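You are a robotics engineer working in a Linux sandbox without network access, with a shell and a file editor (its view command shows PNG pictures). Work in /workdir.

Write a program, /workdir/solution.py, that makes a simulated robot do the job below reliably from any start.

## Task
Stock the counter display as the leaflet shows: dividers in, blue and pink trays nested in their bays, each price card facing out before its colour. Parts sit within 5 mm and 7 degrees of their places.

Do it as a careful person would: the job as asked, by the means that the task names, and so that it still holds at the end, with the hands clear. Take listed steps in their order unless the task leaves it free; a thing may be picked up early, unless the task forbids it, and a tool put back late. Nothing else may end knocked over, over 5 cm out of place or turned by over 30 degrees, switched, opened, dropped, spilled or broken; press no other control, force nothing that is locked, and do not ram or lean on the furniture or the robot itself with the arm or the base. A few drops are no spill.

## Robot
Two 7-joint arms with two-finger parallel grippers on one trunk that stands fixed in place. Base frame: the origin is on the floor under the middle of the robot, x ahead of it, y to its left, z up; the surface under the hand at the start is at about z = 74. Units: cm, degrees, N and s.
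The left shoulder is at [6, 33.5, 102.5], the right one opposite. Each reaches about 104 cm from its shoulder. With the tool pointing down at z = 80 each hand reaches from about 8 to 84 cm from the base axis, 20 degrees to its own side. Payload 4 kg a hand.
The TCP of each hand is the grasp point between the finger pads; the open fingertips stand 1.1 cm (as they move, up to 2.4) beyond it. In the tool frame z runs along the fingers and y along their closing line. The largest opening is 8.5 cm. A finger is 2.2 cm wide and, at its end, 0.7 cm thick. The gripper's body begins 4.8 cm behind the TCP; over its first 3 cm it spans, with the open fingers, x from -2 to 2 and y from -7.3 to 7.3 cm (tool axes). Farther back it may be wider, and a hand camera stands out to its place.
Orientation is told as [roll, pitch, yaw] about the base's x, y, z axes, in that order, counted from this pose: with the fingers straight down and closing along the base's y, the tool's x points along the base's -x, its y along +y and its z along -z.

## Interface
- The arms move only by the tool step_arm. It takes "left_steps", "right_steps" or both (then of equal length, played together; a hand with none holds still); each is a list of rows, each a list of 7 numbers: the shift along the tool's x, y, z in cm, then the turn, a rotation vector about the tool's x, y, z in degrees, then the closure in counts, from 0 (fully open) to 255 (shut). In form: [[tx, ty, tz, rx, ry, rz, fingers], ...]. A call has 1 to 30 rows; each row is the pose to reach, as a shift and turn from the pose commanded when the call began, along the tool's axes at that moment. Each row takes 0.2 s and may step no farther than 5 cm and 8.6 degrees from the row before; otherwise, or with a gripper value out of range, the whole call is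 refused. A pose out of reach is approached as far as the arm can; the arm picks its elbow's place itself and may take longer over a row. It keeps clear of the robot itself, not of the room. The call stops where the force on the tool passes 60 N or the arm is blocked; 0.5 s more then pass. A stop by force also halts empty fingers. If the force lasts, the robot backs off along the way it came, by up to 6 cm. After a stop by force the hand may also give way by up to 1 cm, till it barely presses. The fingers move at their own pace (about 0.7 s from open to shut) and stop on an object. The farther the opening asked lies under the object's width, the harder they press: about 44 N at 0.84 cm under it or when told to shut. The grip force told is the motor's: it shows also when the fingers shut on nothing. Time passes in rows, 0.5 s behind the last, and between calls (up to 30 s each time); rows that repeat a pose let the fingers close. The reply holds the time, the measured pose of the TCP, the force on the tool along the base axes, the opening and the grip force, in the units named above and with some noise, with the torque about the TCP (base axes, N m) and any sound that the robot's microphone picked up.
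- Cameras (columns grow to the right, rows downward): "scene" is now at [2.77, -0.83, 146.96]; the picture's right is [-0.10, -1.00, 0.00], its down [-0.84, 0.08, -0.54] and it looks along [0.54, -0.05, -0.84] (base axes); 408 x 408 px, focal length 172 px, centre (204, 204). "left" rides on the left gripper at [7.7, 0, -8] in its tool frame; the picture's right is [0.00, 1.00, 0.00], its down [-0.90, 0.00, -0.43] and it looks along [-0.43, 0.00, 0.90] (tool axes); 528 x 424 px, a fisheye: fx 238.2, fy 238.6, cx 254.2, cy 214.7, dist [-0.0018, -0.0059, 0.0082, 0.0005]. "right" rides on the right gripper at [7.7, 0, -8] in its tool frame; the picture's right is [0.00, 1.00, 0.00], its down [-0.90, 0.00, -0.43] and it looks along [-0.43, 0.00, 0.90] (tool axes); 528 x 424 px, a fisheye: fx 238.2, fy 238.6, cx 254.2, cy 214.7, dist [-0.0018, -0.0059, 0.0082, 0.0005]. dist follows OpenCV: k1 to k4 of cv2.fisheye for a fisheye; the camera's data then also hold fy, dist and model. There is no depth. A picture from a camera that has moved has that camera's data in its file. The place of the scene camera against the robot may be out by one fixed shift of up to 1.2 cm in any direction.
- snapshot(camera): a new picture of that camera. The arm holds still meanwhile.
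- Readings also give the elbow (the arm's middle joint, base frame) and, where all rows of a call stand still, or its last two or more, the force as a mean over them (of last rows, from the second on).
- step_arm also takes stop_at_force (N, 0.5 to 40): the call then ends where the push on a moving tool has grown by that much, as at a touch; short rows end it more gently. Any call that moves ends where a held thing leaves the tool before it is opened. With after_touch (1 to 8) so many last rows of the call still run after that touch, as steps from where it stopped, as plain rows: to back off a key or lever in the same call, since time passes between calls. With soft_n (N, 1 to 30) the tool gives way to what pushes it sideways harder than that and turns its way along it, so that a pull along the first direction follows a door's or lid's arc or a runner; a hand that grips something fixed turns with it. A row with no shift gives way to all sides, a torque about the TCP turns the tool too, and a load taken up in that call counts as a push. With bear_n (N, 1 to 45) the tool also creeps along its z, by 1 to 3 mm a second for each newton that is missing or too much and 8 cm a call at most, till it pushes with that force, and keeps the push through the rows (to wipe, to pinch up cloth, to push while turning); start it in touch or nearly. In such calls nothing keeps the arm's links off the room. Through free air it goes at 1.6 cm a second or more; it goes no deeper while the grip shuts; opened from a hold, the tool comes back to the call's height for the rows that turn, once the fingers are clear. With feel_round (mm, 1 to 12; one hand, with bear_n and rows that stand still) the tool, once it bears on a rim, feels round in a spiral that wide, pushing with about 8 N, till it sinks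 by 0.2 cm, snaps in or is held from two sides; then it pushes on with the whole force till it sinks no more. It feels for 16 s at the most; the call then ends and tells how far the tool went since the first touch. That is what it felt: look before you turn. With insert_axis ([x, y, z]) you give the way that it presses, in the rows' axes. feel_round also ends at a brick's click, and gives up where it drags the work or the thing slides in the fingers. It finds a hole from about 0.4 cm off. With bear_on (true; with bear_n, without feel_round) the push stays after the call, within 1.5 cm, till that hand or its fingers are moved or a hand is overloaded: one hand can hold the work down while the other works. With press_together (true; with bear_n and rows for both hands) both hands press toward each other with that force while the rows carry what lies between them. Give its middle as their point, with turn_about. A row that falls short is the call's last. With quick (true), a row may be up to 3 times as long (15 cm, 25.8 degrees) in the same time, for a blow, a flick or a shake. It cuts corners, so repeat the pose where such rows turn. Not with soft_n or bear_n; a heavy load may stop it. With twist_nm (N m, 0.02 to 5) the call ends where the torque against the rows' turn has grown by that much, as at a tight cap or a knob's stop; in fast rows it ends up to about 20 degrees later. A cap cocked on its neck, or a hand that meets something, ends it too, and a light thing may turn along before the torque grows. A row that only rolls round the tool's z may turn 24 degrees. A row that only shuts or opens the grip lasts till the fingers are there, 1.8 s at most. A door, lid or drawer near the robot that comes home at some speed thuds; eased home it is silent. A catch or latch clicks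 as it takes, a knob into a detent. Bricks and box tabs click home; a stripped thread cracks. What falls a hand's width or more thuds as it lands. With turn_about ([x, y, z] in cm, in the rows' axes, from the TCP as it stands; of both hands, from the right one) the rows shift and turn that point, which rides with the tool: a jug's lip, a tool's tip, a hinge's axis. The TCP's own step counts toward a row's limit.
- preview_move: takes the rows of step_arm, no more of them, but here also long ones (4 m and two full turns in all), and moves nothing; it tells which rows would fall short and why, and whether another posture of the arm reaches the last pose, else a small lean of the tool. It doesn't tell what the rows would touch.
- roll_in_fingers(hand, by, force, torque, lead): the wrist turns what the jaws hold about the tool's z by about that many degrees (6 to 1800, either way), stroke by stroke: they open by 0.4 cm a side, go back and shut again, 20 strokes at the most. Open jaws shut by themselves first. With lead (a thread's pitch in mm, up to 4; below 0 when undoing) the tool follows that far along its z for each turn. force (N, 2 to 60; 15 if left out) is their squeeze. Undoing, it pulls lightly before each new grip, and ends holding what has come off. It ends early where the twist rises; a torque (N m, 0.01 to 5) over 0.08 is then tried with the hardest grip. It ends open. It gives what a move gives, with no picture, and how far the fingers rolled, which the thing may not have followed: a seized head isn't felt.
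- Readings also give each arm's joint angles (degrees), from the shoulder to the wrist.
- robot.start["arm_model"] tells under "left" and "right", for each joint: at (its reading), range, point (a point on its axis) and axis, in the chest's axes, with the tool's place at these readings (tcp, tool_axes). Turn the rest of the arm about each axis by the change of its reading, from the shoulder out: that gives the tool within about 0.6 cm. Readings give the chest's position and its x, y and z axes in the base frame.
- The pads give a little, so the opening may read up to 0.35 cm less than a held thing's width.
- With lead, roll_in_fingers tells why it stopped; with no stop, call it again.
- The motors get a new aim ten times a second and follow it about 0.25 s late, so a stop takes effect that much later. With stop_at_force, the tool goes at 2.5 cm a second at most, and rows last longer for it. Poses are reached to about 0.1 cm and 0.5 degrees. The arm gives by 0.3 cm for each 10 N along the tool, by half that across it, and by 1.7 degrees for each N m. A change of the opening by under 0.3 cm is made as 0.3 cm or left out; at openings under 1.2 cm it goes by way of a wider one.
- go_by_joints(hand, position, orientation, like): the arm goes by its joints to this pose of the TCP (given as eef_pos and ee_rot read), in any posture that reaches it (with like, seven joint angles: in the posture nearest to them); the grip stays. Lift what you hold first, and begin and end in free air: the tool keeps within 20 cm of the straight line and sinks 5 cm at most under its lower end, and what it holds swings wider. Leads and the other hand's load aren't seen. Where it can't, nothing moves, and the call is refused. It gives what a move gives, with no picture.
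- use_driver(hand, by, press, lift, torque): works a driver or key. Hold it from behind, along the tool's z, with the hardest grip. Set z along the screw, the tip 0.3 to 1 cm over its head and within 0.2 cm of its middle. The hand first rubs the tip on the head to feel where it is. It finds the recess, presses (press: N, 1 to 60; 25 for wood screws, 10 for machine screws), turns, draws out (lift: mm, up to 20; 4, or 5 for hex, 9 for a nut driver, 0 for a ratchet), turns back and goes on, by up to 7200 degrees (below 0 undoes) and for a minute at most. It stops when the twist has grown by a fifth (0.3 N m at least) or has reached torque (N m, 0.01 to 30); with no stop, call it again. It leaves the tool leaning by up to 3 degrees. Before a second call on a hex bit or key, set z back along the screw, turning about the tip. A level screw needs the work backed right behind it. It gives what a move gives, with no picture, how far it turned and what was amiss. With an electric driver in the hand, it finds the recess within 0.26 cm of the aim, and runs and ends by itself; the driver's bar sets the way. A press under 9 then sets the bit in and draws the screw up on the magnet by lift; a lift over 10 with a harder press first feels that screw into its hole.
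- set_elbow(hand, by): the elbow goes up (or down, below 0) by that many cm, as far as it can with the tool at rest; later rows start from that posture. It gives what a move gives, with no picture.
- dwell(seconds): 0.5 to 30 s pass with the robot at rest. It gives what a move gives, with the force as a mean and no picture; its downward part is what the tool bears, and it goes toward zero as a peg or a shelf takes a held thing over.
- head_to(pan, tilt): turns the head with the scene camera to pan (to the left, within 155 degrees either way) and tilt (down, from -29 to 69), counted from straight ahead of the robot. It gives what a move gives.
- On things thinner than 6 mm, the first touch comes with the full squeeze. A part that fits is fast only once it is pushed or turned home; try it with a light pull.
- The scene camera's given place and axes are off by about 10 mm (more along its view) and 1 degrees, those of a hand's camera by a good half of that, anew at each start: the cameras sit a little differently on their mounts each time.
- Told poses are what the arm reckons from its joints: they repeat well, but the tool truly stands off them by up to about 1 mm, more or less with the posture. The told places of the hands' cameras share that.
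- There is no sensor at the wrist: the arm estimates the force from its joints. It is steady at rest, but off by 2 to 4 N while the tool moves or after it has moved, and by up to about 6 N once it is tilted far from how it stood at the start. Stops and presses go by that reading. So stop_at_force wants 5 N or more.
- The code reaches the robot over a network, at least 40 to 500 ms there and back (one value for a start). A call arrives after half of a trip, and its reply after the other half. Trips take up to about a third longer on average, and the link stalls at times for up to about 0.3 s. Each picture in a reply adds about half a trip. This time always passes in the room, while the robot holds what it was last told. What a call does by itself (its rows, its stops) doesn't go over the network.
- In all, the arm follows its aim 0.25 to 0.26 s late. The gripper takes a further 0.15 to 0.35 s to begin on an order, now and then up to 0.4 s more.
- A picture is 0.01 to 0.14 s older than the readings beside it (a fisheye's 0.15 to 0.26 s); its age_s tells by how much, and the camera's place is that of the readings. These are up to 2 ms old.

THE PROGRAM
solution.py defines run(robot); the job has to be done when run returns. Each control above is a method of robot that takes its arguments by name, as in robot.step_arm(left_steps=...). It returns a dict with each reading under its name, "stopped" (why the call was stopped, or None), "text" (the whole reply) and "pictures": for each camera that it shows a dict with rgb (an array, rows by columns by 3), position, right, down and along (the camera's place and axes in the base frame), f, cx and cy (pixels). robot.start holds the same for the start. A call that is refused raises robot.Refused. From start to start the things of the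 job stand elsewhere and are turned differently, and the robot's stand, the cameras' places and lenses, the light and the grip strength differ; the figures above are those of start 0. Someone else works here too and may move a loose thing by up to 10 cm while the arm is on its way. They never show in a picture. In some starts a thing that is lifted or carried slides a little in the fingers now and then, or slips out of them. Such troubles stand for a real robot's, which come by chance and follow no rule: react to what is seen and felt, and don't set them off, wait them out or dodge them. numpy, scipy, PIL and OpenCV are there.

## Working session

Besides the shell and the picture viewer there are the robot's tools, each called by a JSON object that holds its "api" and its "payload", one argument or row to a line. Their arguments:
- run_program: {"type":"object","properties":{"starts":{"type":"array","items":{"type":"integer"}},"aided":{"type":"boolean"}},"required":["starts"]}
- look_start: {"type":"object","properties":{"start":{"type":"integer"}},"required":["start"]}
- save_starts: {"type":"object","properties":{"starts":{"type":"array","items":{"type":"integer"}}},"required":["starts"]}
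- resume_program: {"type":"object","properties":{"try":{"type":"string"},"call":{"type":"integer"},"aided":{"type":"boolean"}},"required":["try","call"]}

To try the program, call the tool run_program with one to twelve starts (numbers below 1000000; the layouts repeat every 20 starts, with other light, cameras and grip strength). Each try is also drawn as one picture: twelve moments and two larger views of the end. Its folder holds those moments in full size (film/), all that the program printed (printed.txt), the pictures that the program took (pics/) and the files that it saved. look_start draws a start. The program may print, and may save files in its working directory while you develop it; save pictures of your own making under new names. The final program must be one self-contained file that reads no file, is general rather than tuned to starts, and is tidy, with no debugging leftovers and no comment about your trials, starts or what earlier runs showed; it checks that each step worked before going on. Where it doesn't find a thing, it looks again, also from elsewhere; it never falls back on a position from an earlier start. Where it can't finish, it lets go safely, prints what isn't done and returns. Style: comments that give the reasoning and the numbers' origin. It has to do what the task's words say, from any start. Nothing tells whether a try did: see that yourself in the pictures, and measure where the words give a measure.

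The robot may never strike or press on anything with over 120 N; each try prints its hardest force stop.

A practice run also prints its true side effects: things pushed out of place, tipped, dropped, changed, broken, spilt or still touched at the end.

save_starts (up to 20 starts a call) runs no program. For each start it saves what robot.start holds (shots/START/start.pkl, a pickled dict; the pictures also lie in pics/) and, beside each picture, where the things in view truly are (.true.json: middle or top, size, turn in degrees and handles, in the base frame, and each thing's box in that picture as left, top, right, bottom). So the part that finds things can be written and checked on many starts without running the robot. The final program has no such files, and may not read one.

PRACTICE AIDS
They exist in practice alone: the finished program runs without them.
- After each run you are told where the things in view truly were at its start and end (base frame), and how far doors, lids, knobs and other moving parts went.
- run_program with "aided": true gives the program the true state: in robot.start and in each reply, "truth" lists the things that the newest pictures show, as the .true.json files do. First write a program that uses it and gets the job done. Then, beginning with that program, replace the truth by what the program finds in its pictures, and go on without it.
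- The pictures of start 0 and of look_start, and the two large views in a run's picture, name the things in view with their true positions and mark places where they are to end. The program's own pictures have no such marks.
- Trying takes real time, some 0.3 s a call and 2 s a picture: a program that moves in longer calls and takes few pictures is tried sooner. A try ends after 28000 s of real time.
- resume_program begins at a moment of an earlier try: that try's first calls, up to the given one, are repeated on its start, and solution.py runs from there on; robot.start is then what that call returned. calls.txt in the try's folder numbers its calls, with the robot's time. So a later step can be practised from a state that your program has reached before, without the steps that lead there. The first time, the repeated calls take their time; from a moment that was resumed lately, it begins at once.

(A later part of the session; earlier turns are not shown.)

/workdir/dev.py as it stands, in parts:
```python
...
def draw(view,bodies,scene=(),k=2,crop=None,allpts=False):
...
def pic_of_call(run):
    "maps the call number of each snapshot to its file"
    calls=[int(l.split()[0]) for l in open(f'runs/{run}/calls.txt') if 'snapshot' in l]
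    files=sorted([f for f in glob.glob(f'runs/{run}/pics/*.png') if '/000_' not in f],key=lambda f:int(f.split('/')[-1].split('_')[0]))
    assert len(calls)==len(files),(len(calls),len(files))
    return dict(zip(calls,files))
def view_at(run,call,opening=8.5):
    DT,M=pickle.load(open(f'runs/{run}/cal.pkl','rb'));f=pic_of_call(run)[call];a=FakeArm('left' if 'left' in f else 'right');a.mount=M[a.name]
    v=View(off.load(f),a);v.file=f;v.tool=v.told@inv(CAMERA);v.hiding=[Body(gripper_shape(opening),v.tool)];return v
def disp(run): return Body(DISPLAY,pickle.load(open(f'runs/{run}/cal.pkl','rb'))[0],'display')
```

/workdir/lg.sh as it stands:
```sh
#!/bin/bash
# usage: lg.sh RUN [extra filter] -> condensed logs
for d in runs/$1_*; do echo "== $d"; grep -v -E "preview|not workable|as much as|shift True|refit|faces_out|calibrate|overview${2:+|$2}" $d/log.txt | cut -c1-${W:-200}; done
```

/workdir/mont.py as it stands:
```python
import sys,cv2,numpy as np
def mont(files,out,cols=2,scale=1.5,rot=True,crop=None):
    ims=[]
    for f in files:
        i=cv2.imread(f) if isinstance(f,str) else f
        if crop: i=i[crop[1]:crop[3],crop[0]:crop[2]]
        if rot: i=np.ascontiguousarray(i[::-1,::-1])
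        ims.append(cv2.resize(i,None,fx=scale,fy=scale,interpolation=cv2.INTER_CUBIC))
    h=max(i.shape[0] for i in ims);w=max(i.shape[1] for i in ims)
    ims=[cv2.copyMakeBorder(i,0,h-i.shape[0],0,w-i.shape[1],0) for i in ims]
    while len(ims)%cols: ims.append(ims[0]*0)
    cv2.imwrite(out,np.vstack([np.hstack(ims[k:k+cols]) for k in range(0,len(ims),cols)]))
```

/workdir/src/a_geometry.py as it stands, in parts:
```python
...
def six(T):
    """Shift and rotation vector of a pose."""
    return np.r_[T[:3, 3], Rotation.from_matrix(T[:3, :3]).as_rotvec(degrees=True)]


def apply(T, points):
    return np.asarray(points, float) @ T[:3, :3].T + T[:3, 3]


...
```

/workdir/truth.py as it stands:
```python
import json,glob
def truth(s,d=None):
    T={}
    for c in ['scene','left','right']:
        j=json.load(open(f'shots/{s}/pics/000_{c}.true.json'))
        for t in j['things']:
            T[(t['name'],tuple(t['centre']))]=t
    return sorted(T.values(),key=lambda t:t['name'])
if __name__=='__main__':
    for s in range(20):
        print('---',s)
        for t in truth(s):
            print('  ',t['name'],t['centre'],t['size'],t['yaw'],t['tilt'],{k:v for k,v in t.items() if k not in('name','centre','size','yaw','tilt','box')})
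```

```bash
cd /workdir && ls runs/014_start5 runs/014_start5/film | head -40; W=230 ./lg.sh 014 | awk '/start5/,/start6/' | head -120
```

```text
runs/014_start5:
cal.pkl
calls.txt
film
film.png
log.txt
pics
printed.txt
solution.py
trace.pkl

runs/014_start5/film:
00_0s.png
01_48s.png
02_101s.png
03_174s.png
04_274s.png
05_444s.png
06_622s.png
07_815s.png
08_1003s.png
09_1239s.png
10_1527s.png
11_1832s.png
== runs/014_start5
 98   193  choose (divider[33.28  0.49 73.88  0.05  0.07 86.24], right, 0, place[  0.  -12.8   2.2], 4.51)
115   228    held: [-0.06  0.01 -0.03  0.   -0.45  0.01] display [ 0.   -0.05  0.02 -0.05] share 0.88 144 fits 1 true-est [0.01 0.04 0.09] yaw 0.0 tilt 0 
118   232    held: [-0.01  0.02  0.05 -0.   -0.27  0.01] display [-0.02 -0.01  0.02 -0.05] share 0.78 133 fits 1 true-est [0.08 0.09 0.16] yaw 0.0 tilt 0 
118   232    short 0.0
124   242    seated: [-0.05 -0.03 -0.05 -0.05 -0.08  0.11] display [ 0.01  0.03 -0.03 -0.03] share 0.94 163 fits 1 true-est [0.11 0.05 0.13] yaw 0.0 tilt 0 est [  0.05 -12.8    2.18]
124   242  filled [0.05 0.18]
129   249  choose (divider[38.56  5.14 73.88  0.08  0.1  96.77], left, 0, place[0.  0.  2.2], 5.39)
146   283    held: [ 0.08  0.04 -0.04 -0.1  -0.3  -0.07] display [ 0.02  0.03 -0.01  0.11] share 0.46 74 fits 15 true-est [-0.08  0.01  0.12] yaw -1.0 tilt 0 
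149   292    held: [-0.06  0.01  0.02 -0.    0.06  0.01] display [-0.02  0.02  0.01  0.01] share 0.53 90 fits 1 true-est [-0.   -0.01  0.02] yaw 0.0 tilt 0 
149   292    short 0.0
155   302    seated: [-0.03  0.    0.01 -0.12 -0.01 -0.17] display [-0.    0.   -0.04  0.02] share 0.86 153 fits 1 true-est [-0.04 -0.01  0.1 ] yaw 0.0 tilt 0 est [ 0.04 -0.    2.25]
155   302  filled [0.06 0.23]
161   312  choose (divider[38.59  5.14 73.87  0.06  0.04 96.79], left, 0, place[ 0.  12.8  2.2], 4.81)
164   318  carry_out RAISED Trouble('the divider is not where it was')
164   318  free_hand
164   318  review [38.59  5.14 73.87]
177   340  choose (divider[29.23 -0.08 73.86 -0.01  0.02 91.04], left, 25, place[ 0.  12.8  2.2], 4.08)
193   374    held: [-0.04  0.01 -0.07  0.   -0.03  0.01] display [-0.03  0.01  0.01 -0.06] share 0.50 85 fits 1 true-est [ 0.   -0.    0.11] yaw 0.0 tilt 0 
196   378    held: [-0.01  0.01  0.01 -0.    0.08  0.01] display [ 0.01 -0.01  0.02  0.02] share 0.70 118 fits 1 true-est [0.03 0.01 0.11] yaw 0.0 tilt 0 
196   378    short 0.0
198   384    shift False off [ 0.03  0.02  0.19 -0.29 -0.04 -0.19] z 2.25 F [-0.6  0.2  0.9] open 0.27 j [ 16.  42.  -6.  94.   5.  44. -24.]
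202   388    seated: [ 0.02  0.02  0.02  0.19 -0.03 -0.27] display [0.01 0.01 0.   0.01] share 0.90 161 fits 1 true-est [-0.03 -0.03  0.09] yaw 0.0 tilt 0 est [ 0.01 12.81  2.22]
202   388  filled [0.02 0.35]
207   395  choose (blue tray[ 43.28 -43.81  73.9   -0.07   0.15   6.48], right, 14, place[0.  6.4 2.2], 4.92)
220   420    held: [ 0.22  0.   -0.13  1.84 -0.48  0.06] display [ 0.01 -0.05  0.03 -0.01] share 0.75 117 fits 1 true-est [-0.03 -0.06  0.12] yaw -90.0 tilt 2 
222   423    held: [ 0.01  0.01 -0.06  0.43  0.12  0.12] display [ 0.01 -0.02 -0.02 -0.04] share 0.72 113 fits 1 true-est [ 0.02 -0.08  0.04] yaw -90.0 tilt 1 
222   423    short 0.1
227   436    seated: [-0.03  0.11 -0.06 -0.31 -0.07  0.36] display [ 0.    0.02 -0.02  0.08] share 0.81 166 fits 1 true-est [0.04 0.06 0.21] yaw -90.0 tilt 0 est [0.03 6.27 2.17]
227   436  filled [0.15 0.43]
232   444  choose (pink tray[ 40.5   27.71  73.86   0.14  -0.03 175.7 ], left, 7, place[ 0.  -6.4  2.2], 4.68)
246   472    held: [ 0.09  0.   -0.06 -2.03 -0.74 -0.19] display [0.03 0.04 0.02 0.02] share 0.70 108 fits 1 true-est [-0.01  0.02  0.16] yaw -90.0 tilt 2 
248   474    held: [ 0.02 -0.01 -0.11 -0.34  0.16  0.06] display [-0.    0.   -0.   -0.01] share 0.71 110 fits 1 true-est [ 0.1  -0.    0.13] yaw -91.0 tilt 1 
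248   474    short 0.0
254   489    seated: [ 0.14  0.03 -0.1  -0.08  0.04 -0.44] display [-0.02 -0.   -0.06 -0.05] share 0.70 150 fits 1 true-est [ 0.03 -0.04  0.26] yaw -90.0 tilt 0 est [ 0.16 -6.37  2.16]
254   489  filled [0.17 0.4 ]
254   489  unwind
255   497  unwound right [-14.7  -6.3   9.  106.2   1.1  80.2  83.6]
258   497  choose (blue tray[37.19 51.09 73.87 -0.01  0.04 68.67], left, 21, place[0.  6.4 2.8], 8.20)
272   529    held: [ 0.07 -0.01 -0.01 -1.95 -0.72  0.13] display [-0.01  0.    0.04  0.07] share 0.69 97 fits 1 true-est [-0.05  0.06  0.22] yaw 90.0 tilt 2 
274   532    held: [-0.   -0.   -0.09 -0.33  0.11 -0.1 ] display [-0.03  0.02 -0.   -0.06] share 0.67 88 fits 1 true-est [0.02 0.   0.13] yaw 90.0 tilt 1 
274   532    lead 0.5
274   532    short 1.6
279   544    seated: [-0.25  0.03 -0.16  0.28  0.29  0.03] display [ 0.01 -0.03  0.01  0.03] share 0.73 152 fits 1 true-est [-0.15 -0.1  -0.26] yaw -90.0 tilt 0 est [0.25 6.4  2.62]
279   544    slide_tray [53.01  9.4  76.69]
286   559    seated: [-0.04  0.06 -0.11  0.56 -0.15  0.38] display [-0.03  0.   -0.04 -0.03] share 0.79 136 fits 1 true-est [ 0.05 -0.05  0.27] yaw 90.0 tilt 0 est [0.07 6.33 2.74]
286   559  filled [0.11 0.71]
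289   559  choose (pink tray[ 43.38 -19.28  73.9    0.1    0.26 173.47], left, 21, place[ 0.  -6.4  2.8], 7.76)
301   578    held: [ 0.1   0.01  0.09 -1.77 -1.28 -0.26] display [0.08 0.02 0.02 0.01] share 0.64 99 fits 1 true-est [0.01 0.06 0.17] yaw 90.0 tilt 2 
303   581    held: [ 0.01 -0.   -0.15 -0.36  0.2  -0.08] display [ 0.01 -0.02  0.03  0.02] share 0.70 108 fits 1 true-est [0.05 0.04 0.17] yaw 89.0 tilt 1 
303   581    lead 0.5
303   581    short 1.5
308   593    seated: [-0.29 -0.11 -0.16  0.2   0.21 -0.86] display [-0.    0.01 -0.03 -0.04] share 0.85 171 fits 1 true-est [-0.13 -0.12 -0.28] yaw -91.0 tilt 0 est [ 0.29 -6.3   2.67]
308   593    slide_tray [53.04 -3.39 76.66]
315   608    seated: [-0.08 -0.06 -0.07  0.32  0.11 -0.44] display [-0.05  0.03 -0.02  0.06] share 0.96 162 fits 1 true-est [ 0.09 -0.08  0.27] yaw 89.0 tilt 0 est [ 0.12 -6.37  2.75]
315   608  filled [0.14 0.6 ]
318   608  choose (blue tray[ 61.25 -21.05  73.88  -0.16  -0.06   1.27], left, 7, place[0.  6.4 3.4], 8.82)
330   629    held: [ 0.03 -0.01  0.06 -1.73 -0.46 -0.05] display [ 0.01 -0.01  0.03  0.  ] share 0.67 89 fits 1 true-est [-0.05 -0.04  0.23] yaw -90.0 tilt 2 
332   632    held: [ 0.05  0.01 -0.07 -0.27 -0.09 -0.13] display [-0.03  0.    0.02 -0.03] share 0.67 88 fits 1 true-est [0.03 0.03 0.13] yaw -90.0 tilt 1 
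332   632    lead 0.25
332   632    short 1.5
337   644    seated: [ 0.19 -0.07 -0.16 -0.23 -0.07  0.06] display [ 0.02 -0.02 -0.03  0.01] share 0.83 167 fits 1 true-est [-0.08 -0.07  0.23] yaw -90.0 tilt 0 est [0.18 6.34 3.28]
337   644  filled [0.22 0.24]
341   644  choose (pink tray[72.01 42.52 73.87 -0.05 -0.02 82.01], left, 25, place[ 0.  -6.4  3.4], 10.30)
354   672    held: [-0.08  0.08  0.15 -4.61 -1.18 -0.14] display [ 0.02  0.02  0.04 -0.09] share 0.45 82 fits 15 true-est [ 0.13 -0.33  0.17] yaw -90.0 tilt 5 
356   680    held: [-0.01 -0.01 -0.37 -0.84  1.56  1.45] display [ 0.01  0.    0.03 -0.  ] share 0.70 121 fits 1 true-est [ 0.35  0.01 -0.01] yaw -92.0 tilt 0 
358   682    held: [-0.05 -0.01  0.08  0.05  0.05  0.25] display [-0.02  0.04  0.01  0.03] share 0.72 122 fits 1 true-est [0.22 0.02 0.02] yaw -91.0 tilt 1 
358   682    lead 0.25
358   682    short 1.9000000000000001
363   693    seated: [-0.21 -0.01 -0.11  0.18  0.09 -0.65] display [ 0.04 -0.02 -0.01 -0.05] share 0.75 163 fits 1 true-est [-0.01 -0.1   0.13] yaw -90.0 tilt 0 est [ 0.18 -6.37  3.31]
363   693  filled [0.2  0.64]
365   700  unwind
365   700  unwound left [ 47.8  31.  121.4 105.3 153.6 -91.9 -43.3]
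368   700  choose (blue tray[65.13 27.02 73.85  0.14 -0.07  1.3 ], right, 0, place[0.  6.4 4. ], 8.83)
381   726    held: [ 0.14 -0.02 -0.06  1.65 -0.21  0.15] display [-0.05 -0.06  0.01  0.02] share 0.75 118 fits 1 true-est [-0.02 -0.04  0.11] yaw -90.0 tilt 2 
383   729    held: [-0.01  0.01 -0.03  0.25 -0.13  0.18] display [-0.02 -0.03 -0.01 -0.04] share 0.79 124 fits 1 true-est [ 0.02 -0.02  0.1 ] yaw -90.0 tilt 0 
383   729    lead 0.5
383   729    short 1.4000000000000001
388   741    seated: [ 0.16 -0.14 -0.13  0.24  0.01  0.36] display [-0.   -0.02 -0.02  0.03] share 0.90 186 fits 1 true-est [-0.06  0.09  0.17] yaw -90.0 tilt 0 est [0.16 6.27 3.89]
388   741  filled [0.24 0.41]
388   741  unwind
388   741  unwound left [ 47.8  31.  121.4 105.3 153.6 -91.9 -43.3]
391   741  choose (blue card[ 71.04 -33.39  74.68   0.18  -0.53  23.88], right, 0, place[-10.06   6.4    0.6 ], 5.70)
407   775    held: [ 0.25 -0.   -0.14  0.    0.66  0.  ] display [0.   0.   0.04 0.05] share 0.94 105 fits 1 true-est [-0.05 -0.18  0.02] yaw -90.0 tilt 0 
410   779    held: [ 0.12  0.   -0.48  0.    0.25 -0.  ] display [0.03 0.02 0.02 0.08] share 0.70 76 fits 1 true-est [-0.06 -0.36 -0.37] yaw -90.0 tilt 1 
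413   782    held: [-0.13 -0.    0.43  0.    2.17 -0.  ] display [ 0.04  0.02 -0.    0.03] share 0.71 86 fits 1 true-est [-0.01 -0.29 -0.06] yaw -90.0 tilt 1 
413   782    short 0.5
415   787    shift False off [-0.02  0.02  1.58 -0.1   0.13  0.1 ] z 2.75 F [-0.1 -1.1  1.9] open 0.17 j [ 36.  52. -27.  75.  26.  62.  23.]
418   789    held: [ 0.14 -0.01 -0.34  0.   -1.94 -0.  ] display [-0.03  0.01  0.    0.05] share 0.73 77 fits 1 true-est [ 0.02 -0.3  -0.33] yaw -90.0 tilt 3 
418   789    short 0.8
420   794    shift False off [ 0.03  0.03  1.73  0.26 -0.17  0.07] z 3.19 F [-0.6 -1.1  1.6] open 0.17 j [ 34.  50. -27.  78.  25.  59.  23.]
423   796    held: [-0.2   0.02  0.29 -0.    2.08  0.01] display [ 0.02 -0.03  0.02 -0.02] share 0.73 85 fits 1 true-est [-0.03 -0.28 -0.  ] yaw -90.0 tilt 2 
423   796    short 0.6000000000000001
425   801    shift False off [ 0.04 -0.01  1.5   0.05 -0.07 -0.21] z 2.79 F [-0.4 -0.6  1.5] open 0.17 j [ 36.  51. -26.  75.  26.  62.  22.]
428   803    held: [-0.01 -0.04  0.17  0.02  1.25 -0.01] display [-0.04 -0.   -0.03  0.03] share 0.66 80 fits 1 true-est [-0.08 -0.3   0.07] yaw -90.0 tilt 4 
428   803    short 0.4
430   808    shift False off [-0.04 -0.01  2.57 -0.3   0.05  0.06] z 3.62 F [-0.7 -0.2  1.3] open 0.17 j [ 37.  52. -26.  72.  25.  66.  23.]
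433   809    held: [-0.06  0.02  0.08 -0.    0.29  0.01] display [ 0.03  0.01 -0.   -0.08] share 0.61 76 fits 1 true-est [-0.06 -0.2   0.19] yaw -90.0 tilt 4 
433   809    short 0.30000000000000004
435   815    shift False off [ 0.06 -0.01  1.5  -0.2  -0.15  0.05] z 2.45 F [-0.1  0.   0.3] open 0.17 j [ 38.  52. -26.  74.  26.  64.  22.]
435   815  carry_out RAISED Trouble('the blue card does not go into its place')
435   815  free_hand
445   845  review [ 71.01 -33.44  74.78]
499   939  unwind
499   939  unwound left [ 50.1  28.3 119.6 105.1 155.6 -90.2 -47.1]
502   939  choose (blue card[ 71.15 -33.93  74.68   0.08  -0.03  24.03], right, 45, place[-10.06   6.4    0.6 ], 6.80)
518   971    held: [-0.33  0.04 -0.03 -0.02 -0.81  0.01] display [-0.04 -0.02 -0.02 -0.07] share 0.90 92 fits 1 true-est [-0.07 -0.3  -0.01] yaw -90.0 tilt 0 
521   975    held: [-0.03 -0.   -0.35  0.    0.25 -0.  ] display [-0.02 -0.01  0.03 -0.04] share 0.57 68 fits 1 true-est [ 0.02 -0.29 -0.25] yaw -90.0 tilt 0 
521   975    short 0.7000000000000001
523   980    shift False off [ 0.03 -0.01  1.8  -0.1   0.04 -0.07] z 3.15 F [ 0.  -0.2  0.6] open 0.17 j [  51.   47.    3.   79.   -2.   55. -137.]
526   982    held: [ 0.28 -0.    0.36  0.   -3.02  0.  ] display [ 0.01  0.02 -0.    0.01] share 0.76 95 fits 1 true-est [-0.05 -0.22  0.08] yaw -90.0 tilt 1 
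526   982    short 0.4
528   988    shift False off [ 0.13  0.01  1.62  0.31 -0.16 -0.07] z 2.67 F [-0.3  0.   1.1] open 0.17 j [  52.   48.    5.   76.   -1.   59. -139.]
531   989    held: [-0.15  0.03 -0.06 -0.01  1.01  0.  ] display [-0.03 -0.01  0.02  0.02] share 0.74 92 fits 1 true-est [-0.   -0.25  0.05] yaw -90.0 tilt 4 
531   989    short 0.4
533   995    shift False off [-0.09  0.01  1.69 -0.2  -0.05 -0.1 ] z 2.76 F [-0.5 -0.5  0.5] open 0.17 j [  52.   48.    5.   76.   -2.   58. -138.]
536   997    held: [-0.16 -0.   -0.28 -0.    3.78 -0.  ] display [-0.   -0.03 -0.    0.02] share 0.65 77 fits 1 true-est [-0.05 -0.24 -0.21] yaw -90.0 tilt 3 
539  1000    held: [ 0.23  0.    0.41 -0.   -3.37  0.  ] display [ 0.01  0.01 -0.04 -0.03] share 0.73 96 fits 1 true-est [ 0.02 -0.22  0.16] yaw -90.0 tilt 1 
542  1002    held: [-0.15 -0.01 -0.42  0.    0.63 -0.  ] display [-0.01  0.01  0.03 -0.03] share 0.57 67 fits 1 true-est [-0.03 -0.3  -0.19] yaw -90.0 tilt 2 
542  1002    short 0.7000000000000001
```

View /workdir/runs/014_start5/film.png

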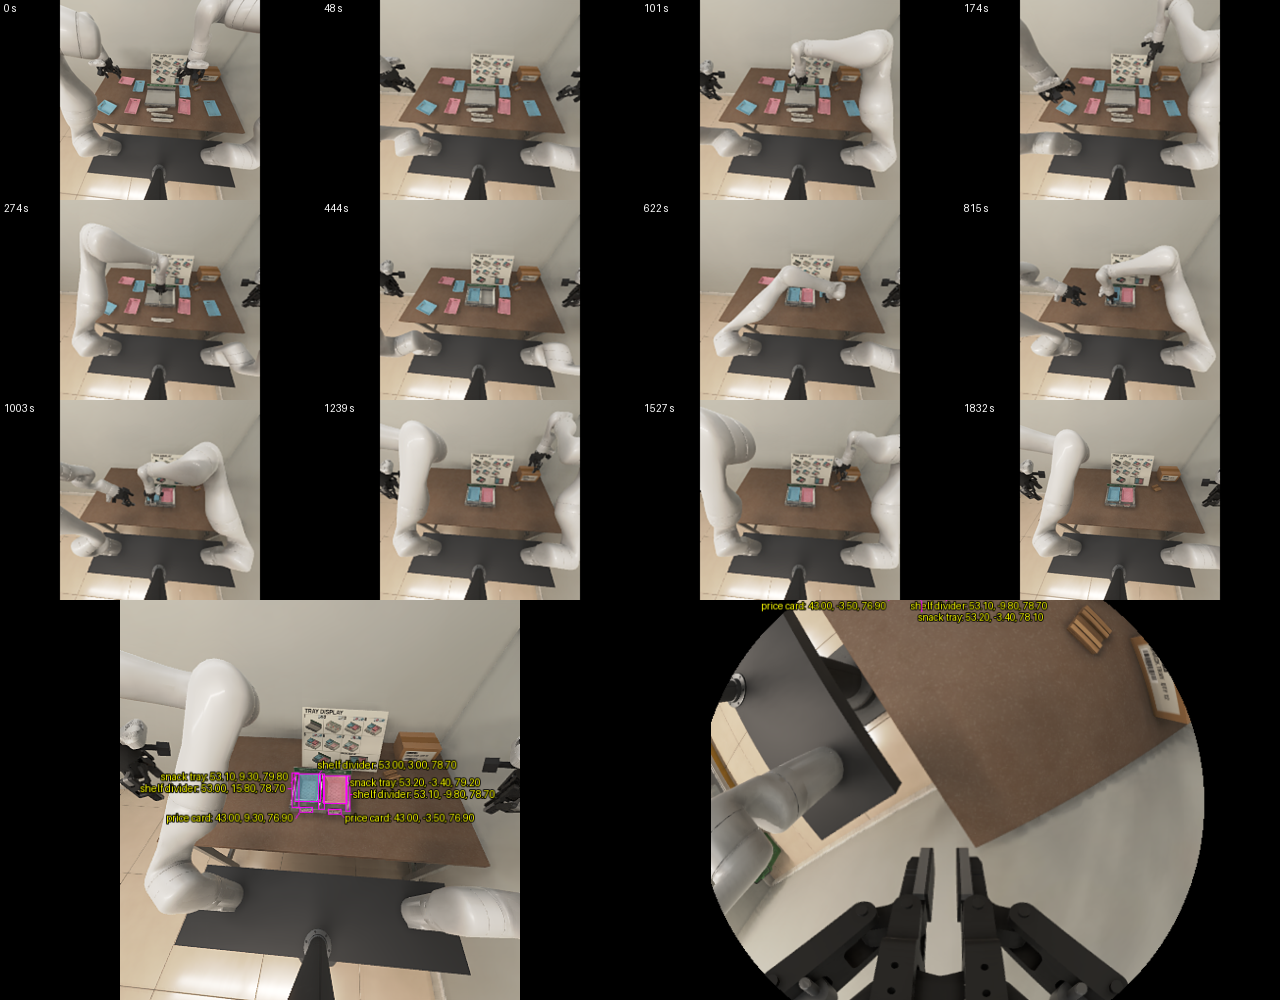

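```bash
cd /workdir && cat > t24.py <<'E'
from dev import *
run='014_start5';P=pic_of_call(run)
ims=[]
for c in (406,407,409,410,412,413):
    v=view_at(run,c,0.17 if 'right' in P[c] else 8.5);print(c,v.file,six(v.T))
    D=disp(run);ims.append(draw(v,[D],k=4,crop=(apply(D.T,(-11,6.4,6)),220)))
cv2.imwrite('v/a.png',np.vstack([np.hstack(ims[0::2]),np.hstack(ims[1::2])]))
E
python3 t24.py
```

```text
406 runs/014_start5/pics/458_right.png [ 40.93   17.966  94.352 154.577  -1.053  -0.245]
407 runs/014_start5/pics/459_left.png [ 33.381  38.288  97.136 119.975  21.496  11.336]
409 runs/014_start5/pics/461_right.png [ 43.429  17.825  91.393 153.998  -0.994  -0.212]
410 runs/014_start5/pics/462_left.png [ 33.381  38.288  97.136 119.964  21.493  11.314]
412 runs/014_start5/pics/464_right.png [ 43.489  17.645  90.943 153.993  -0.999  -0.232]
413 runs/014_start5/pics/465_left.png [ 33.381  38.288  97.136 119.972  21.492  11.318]
```

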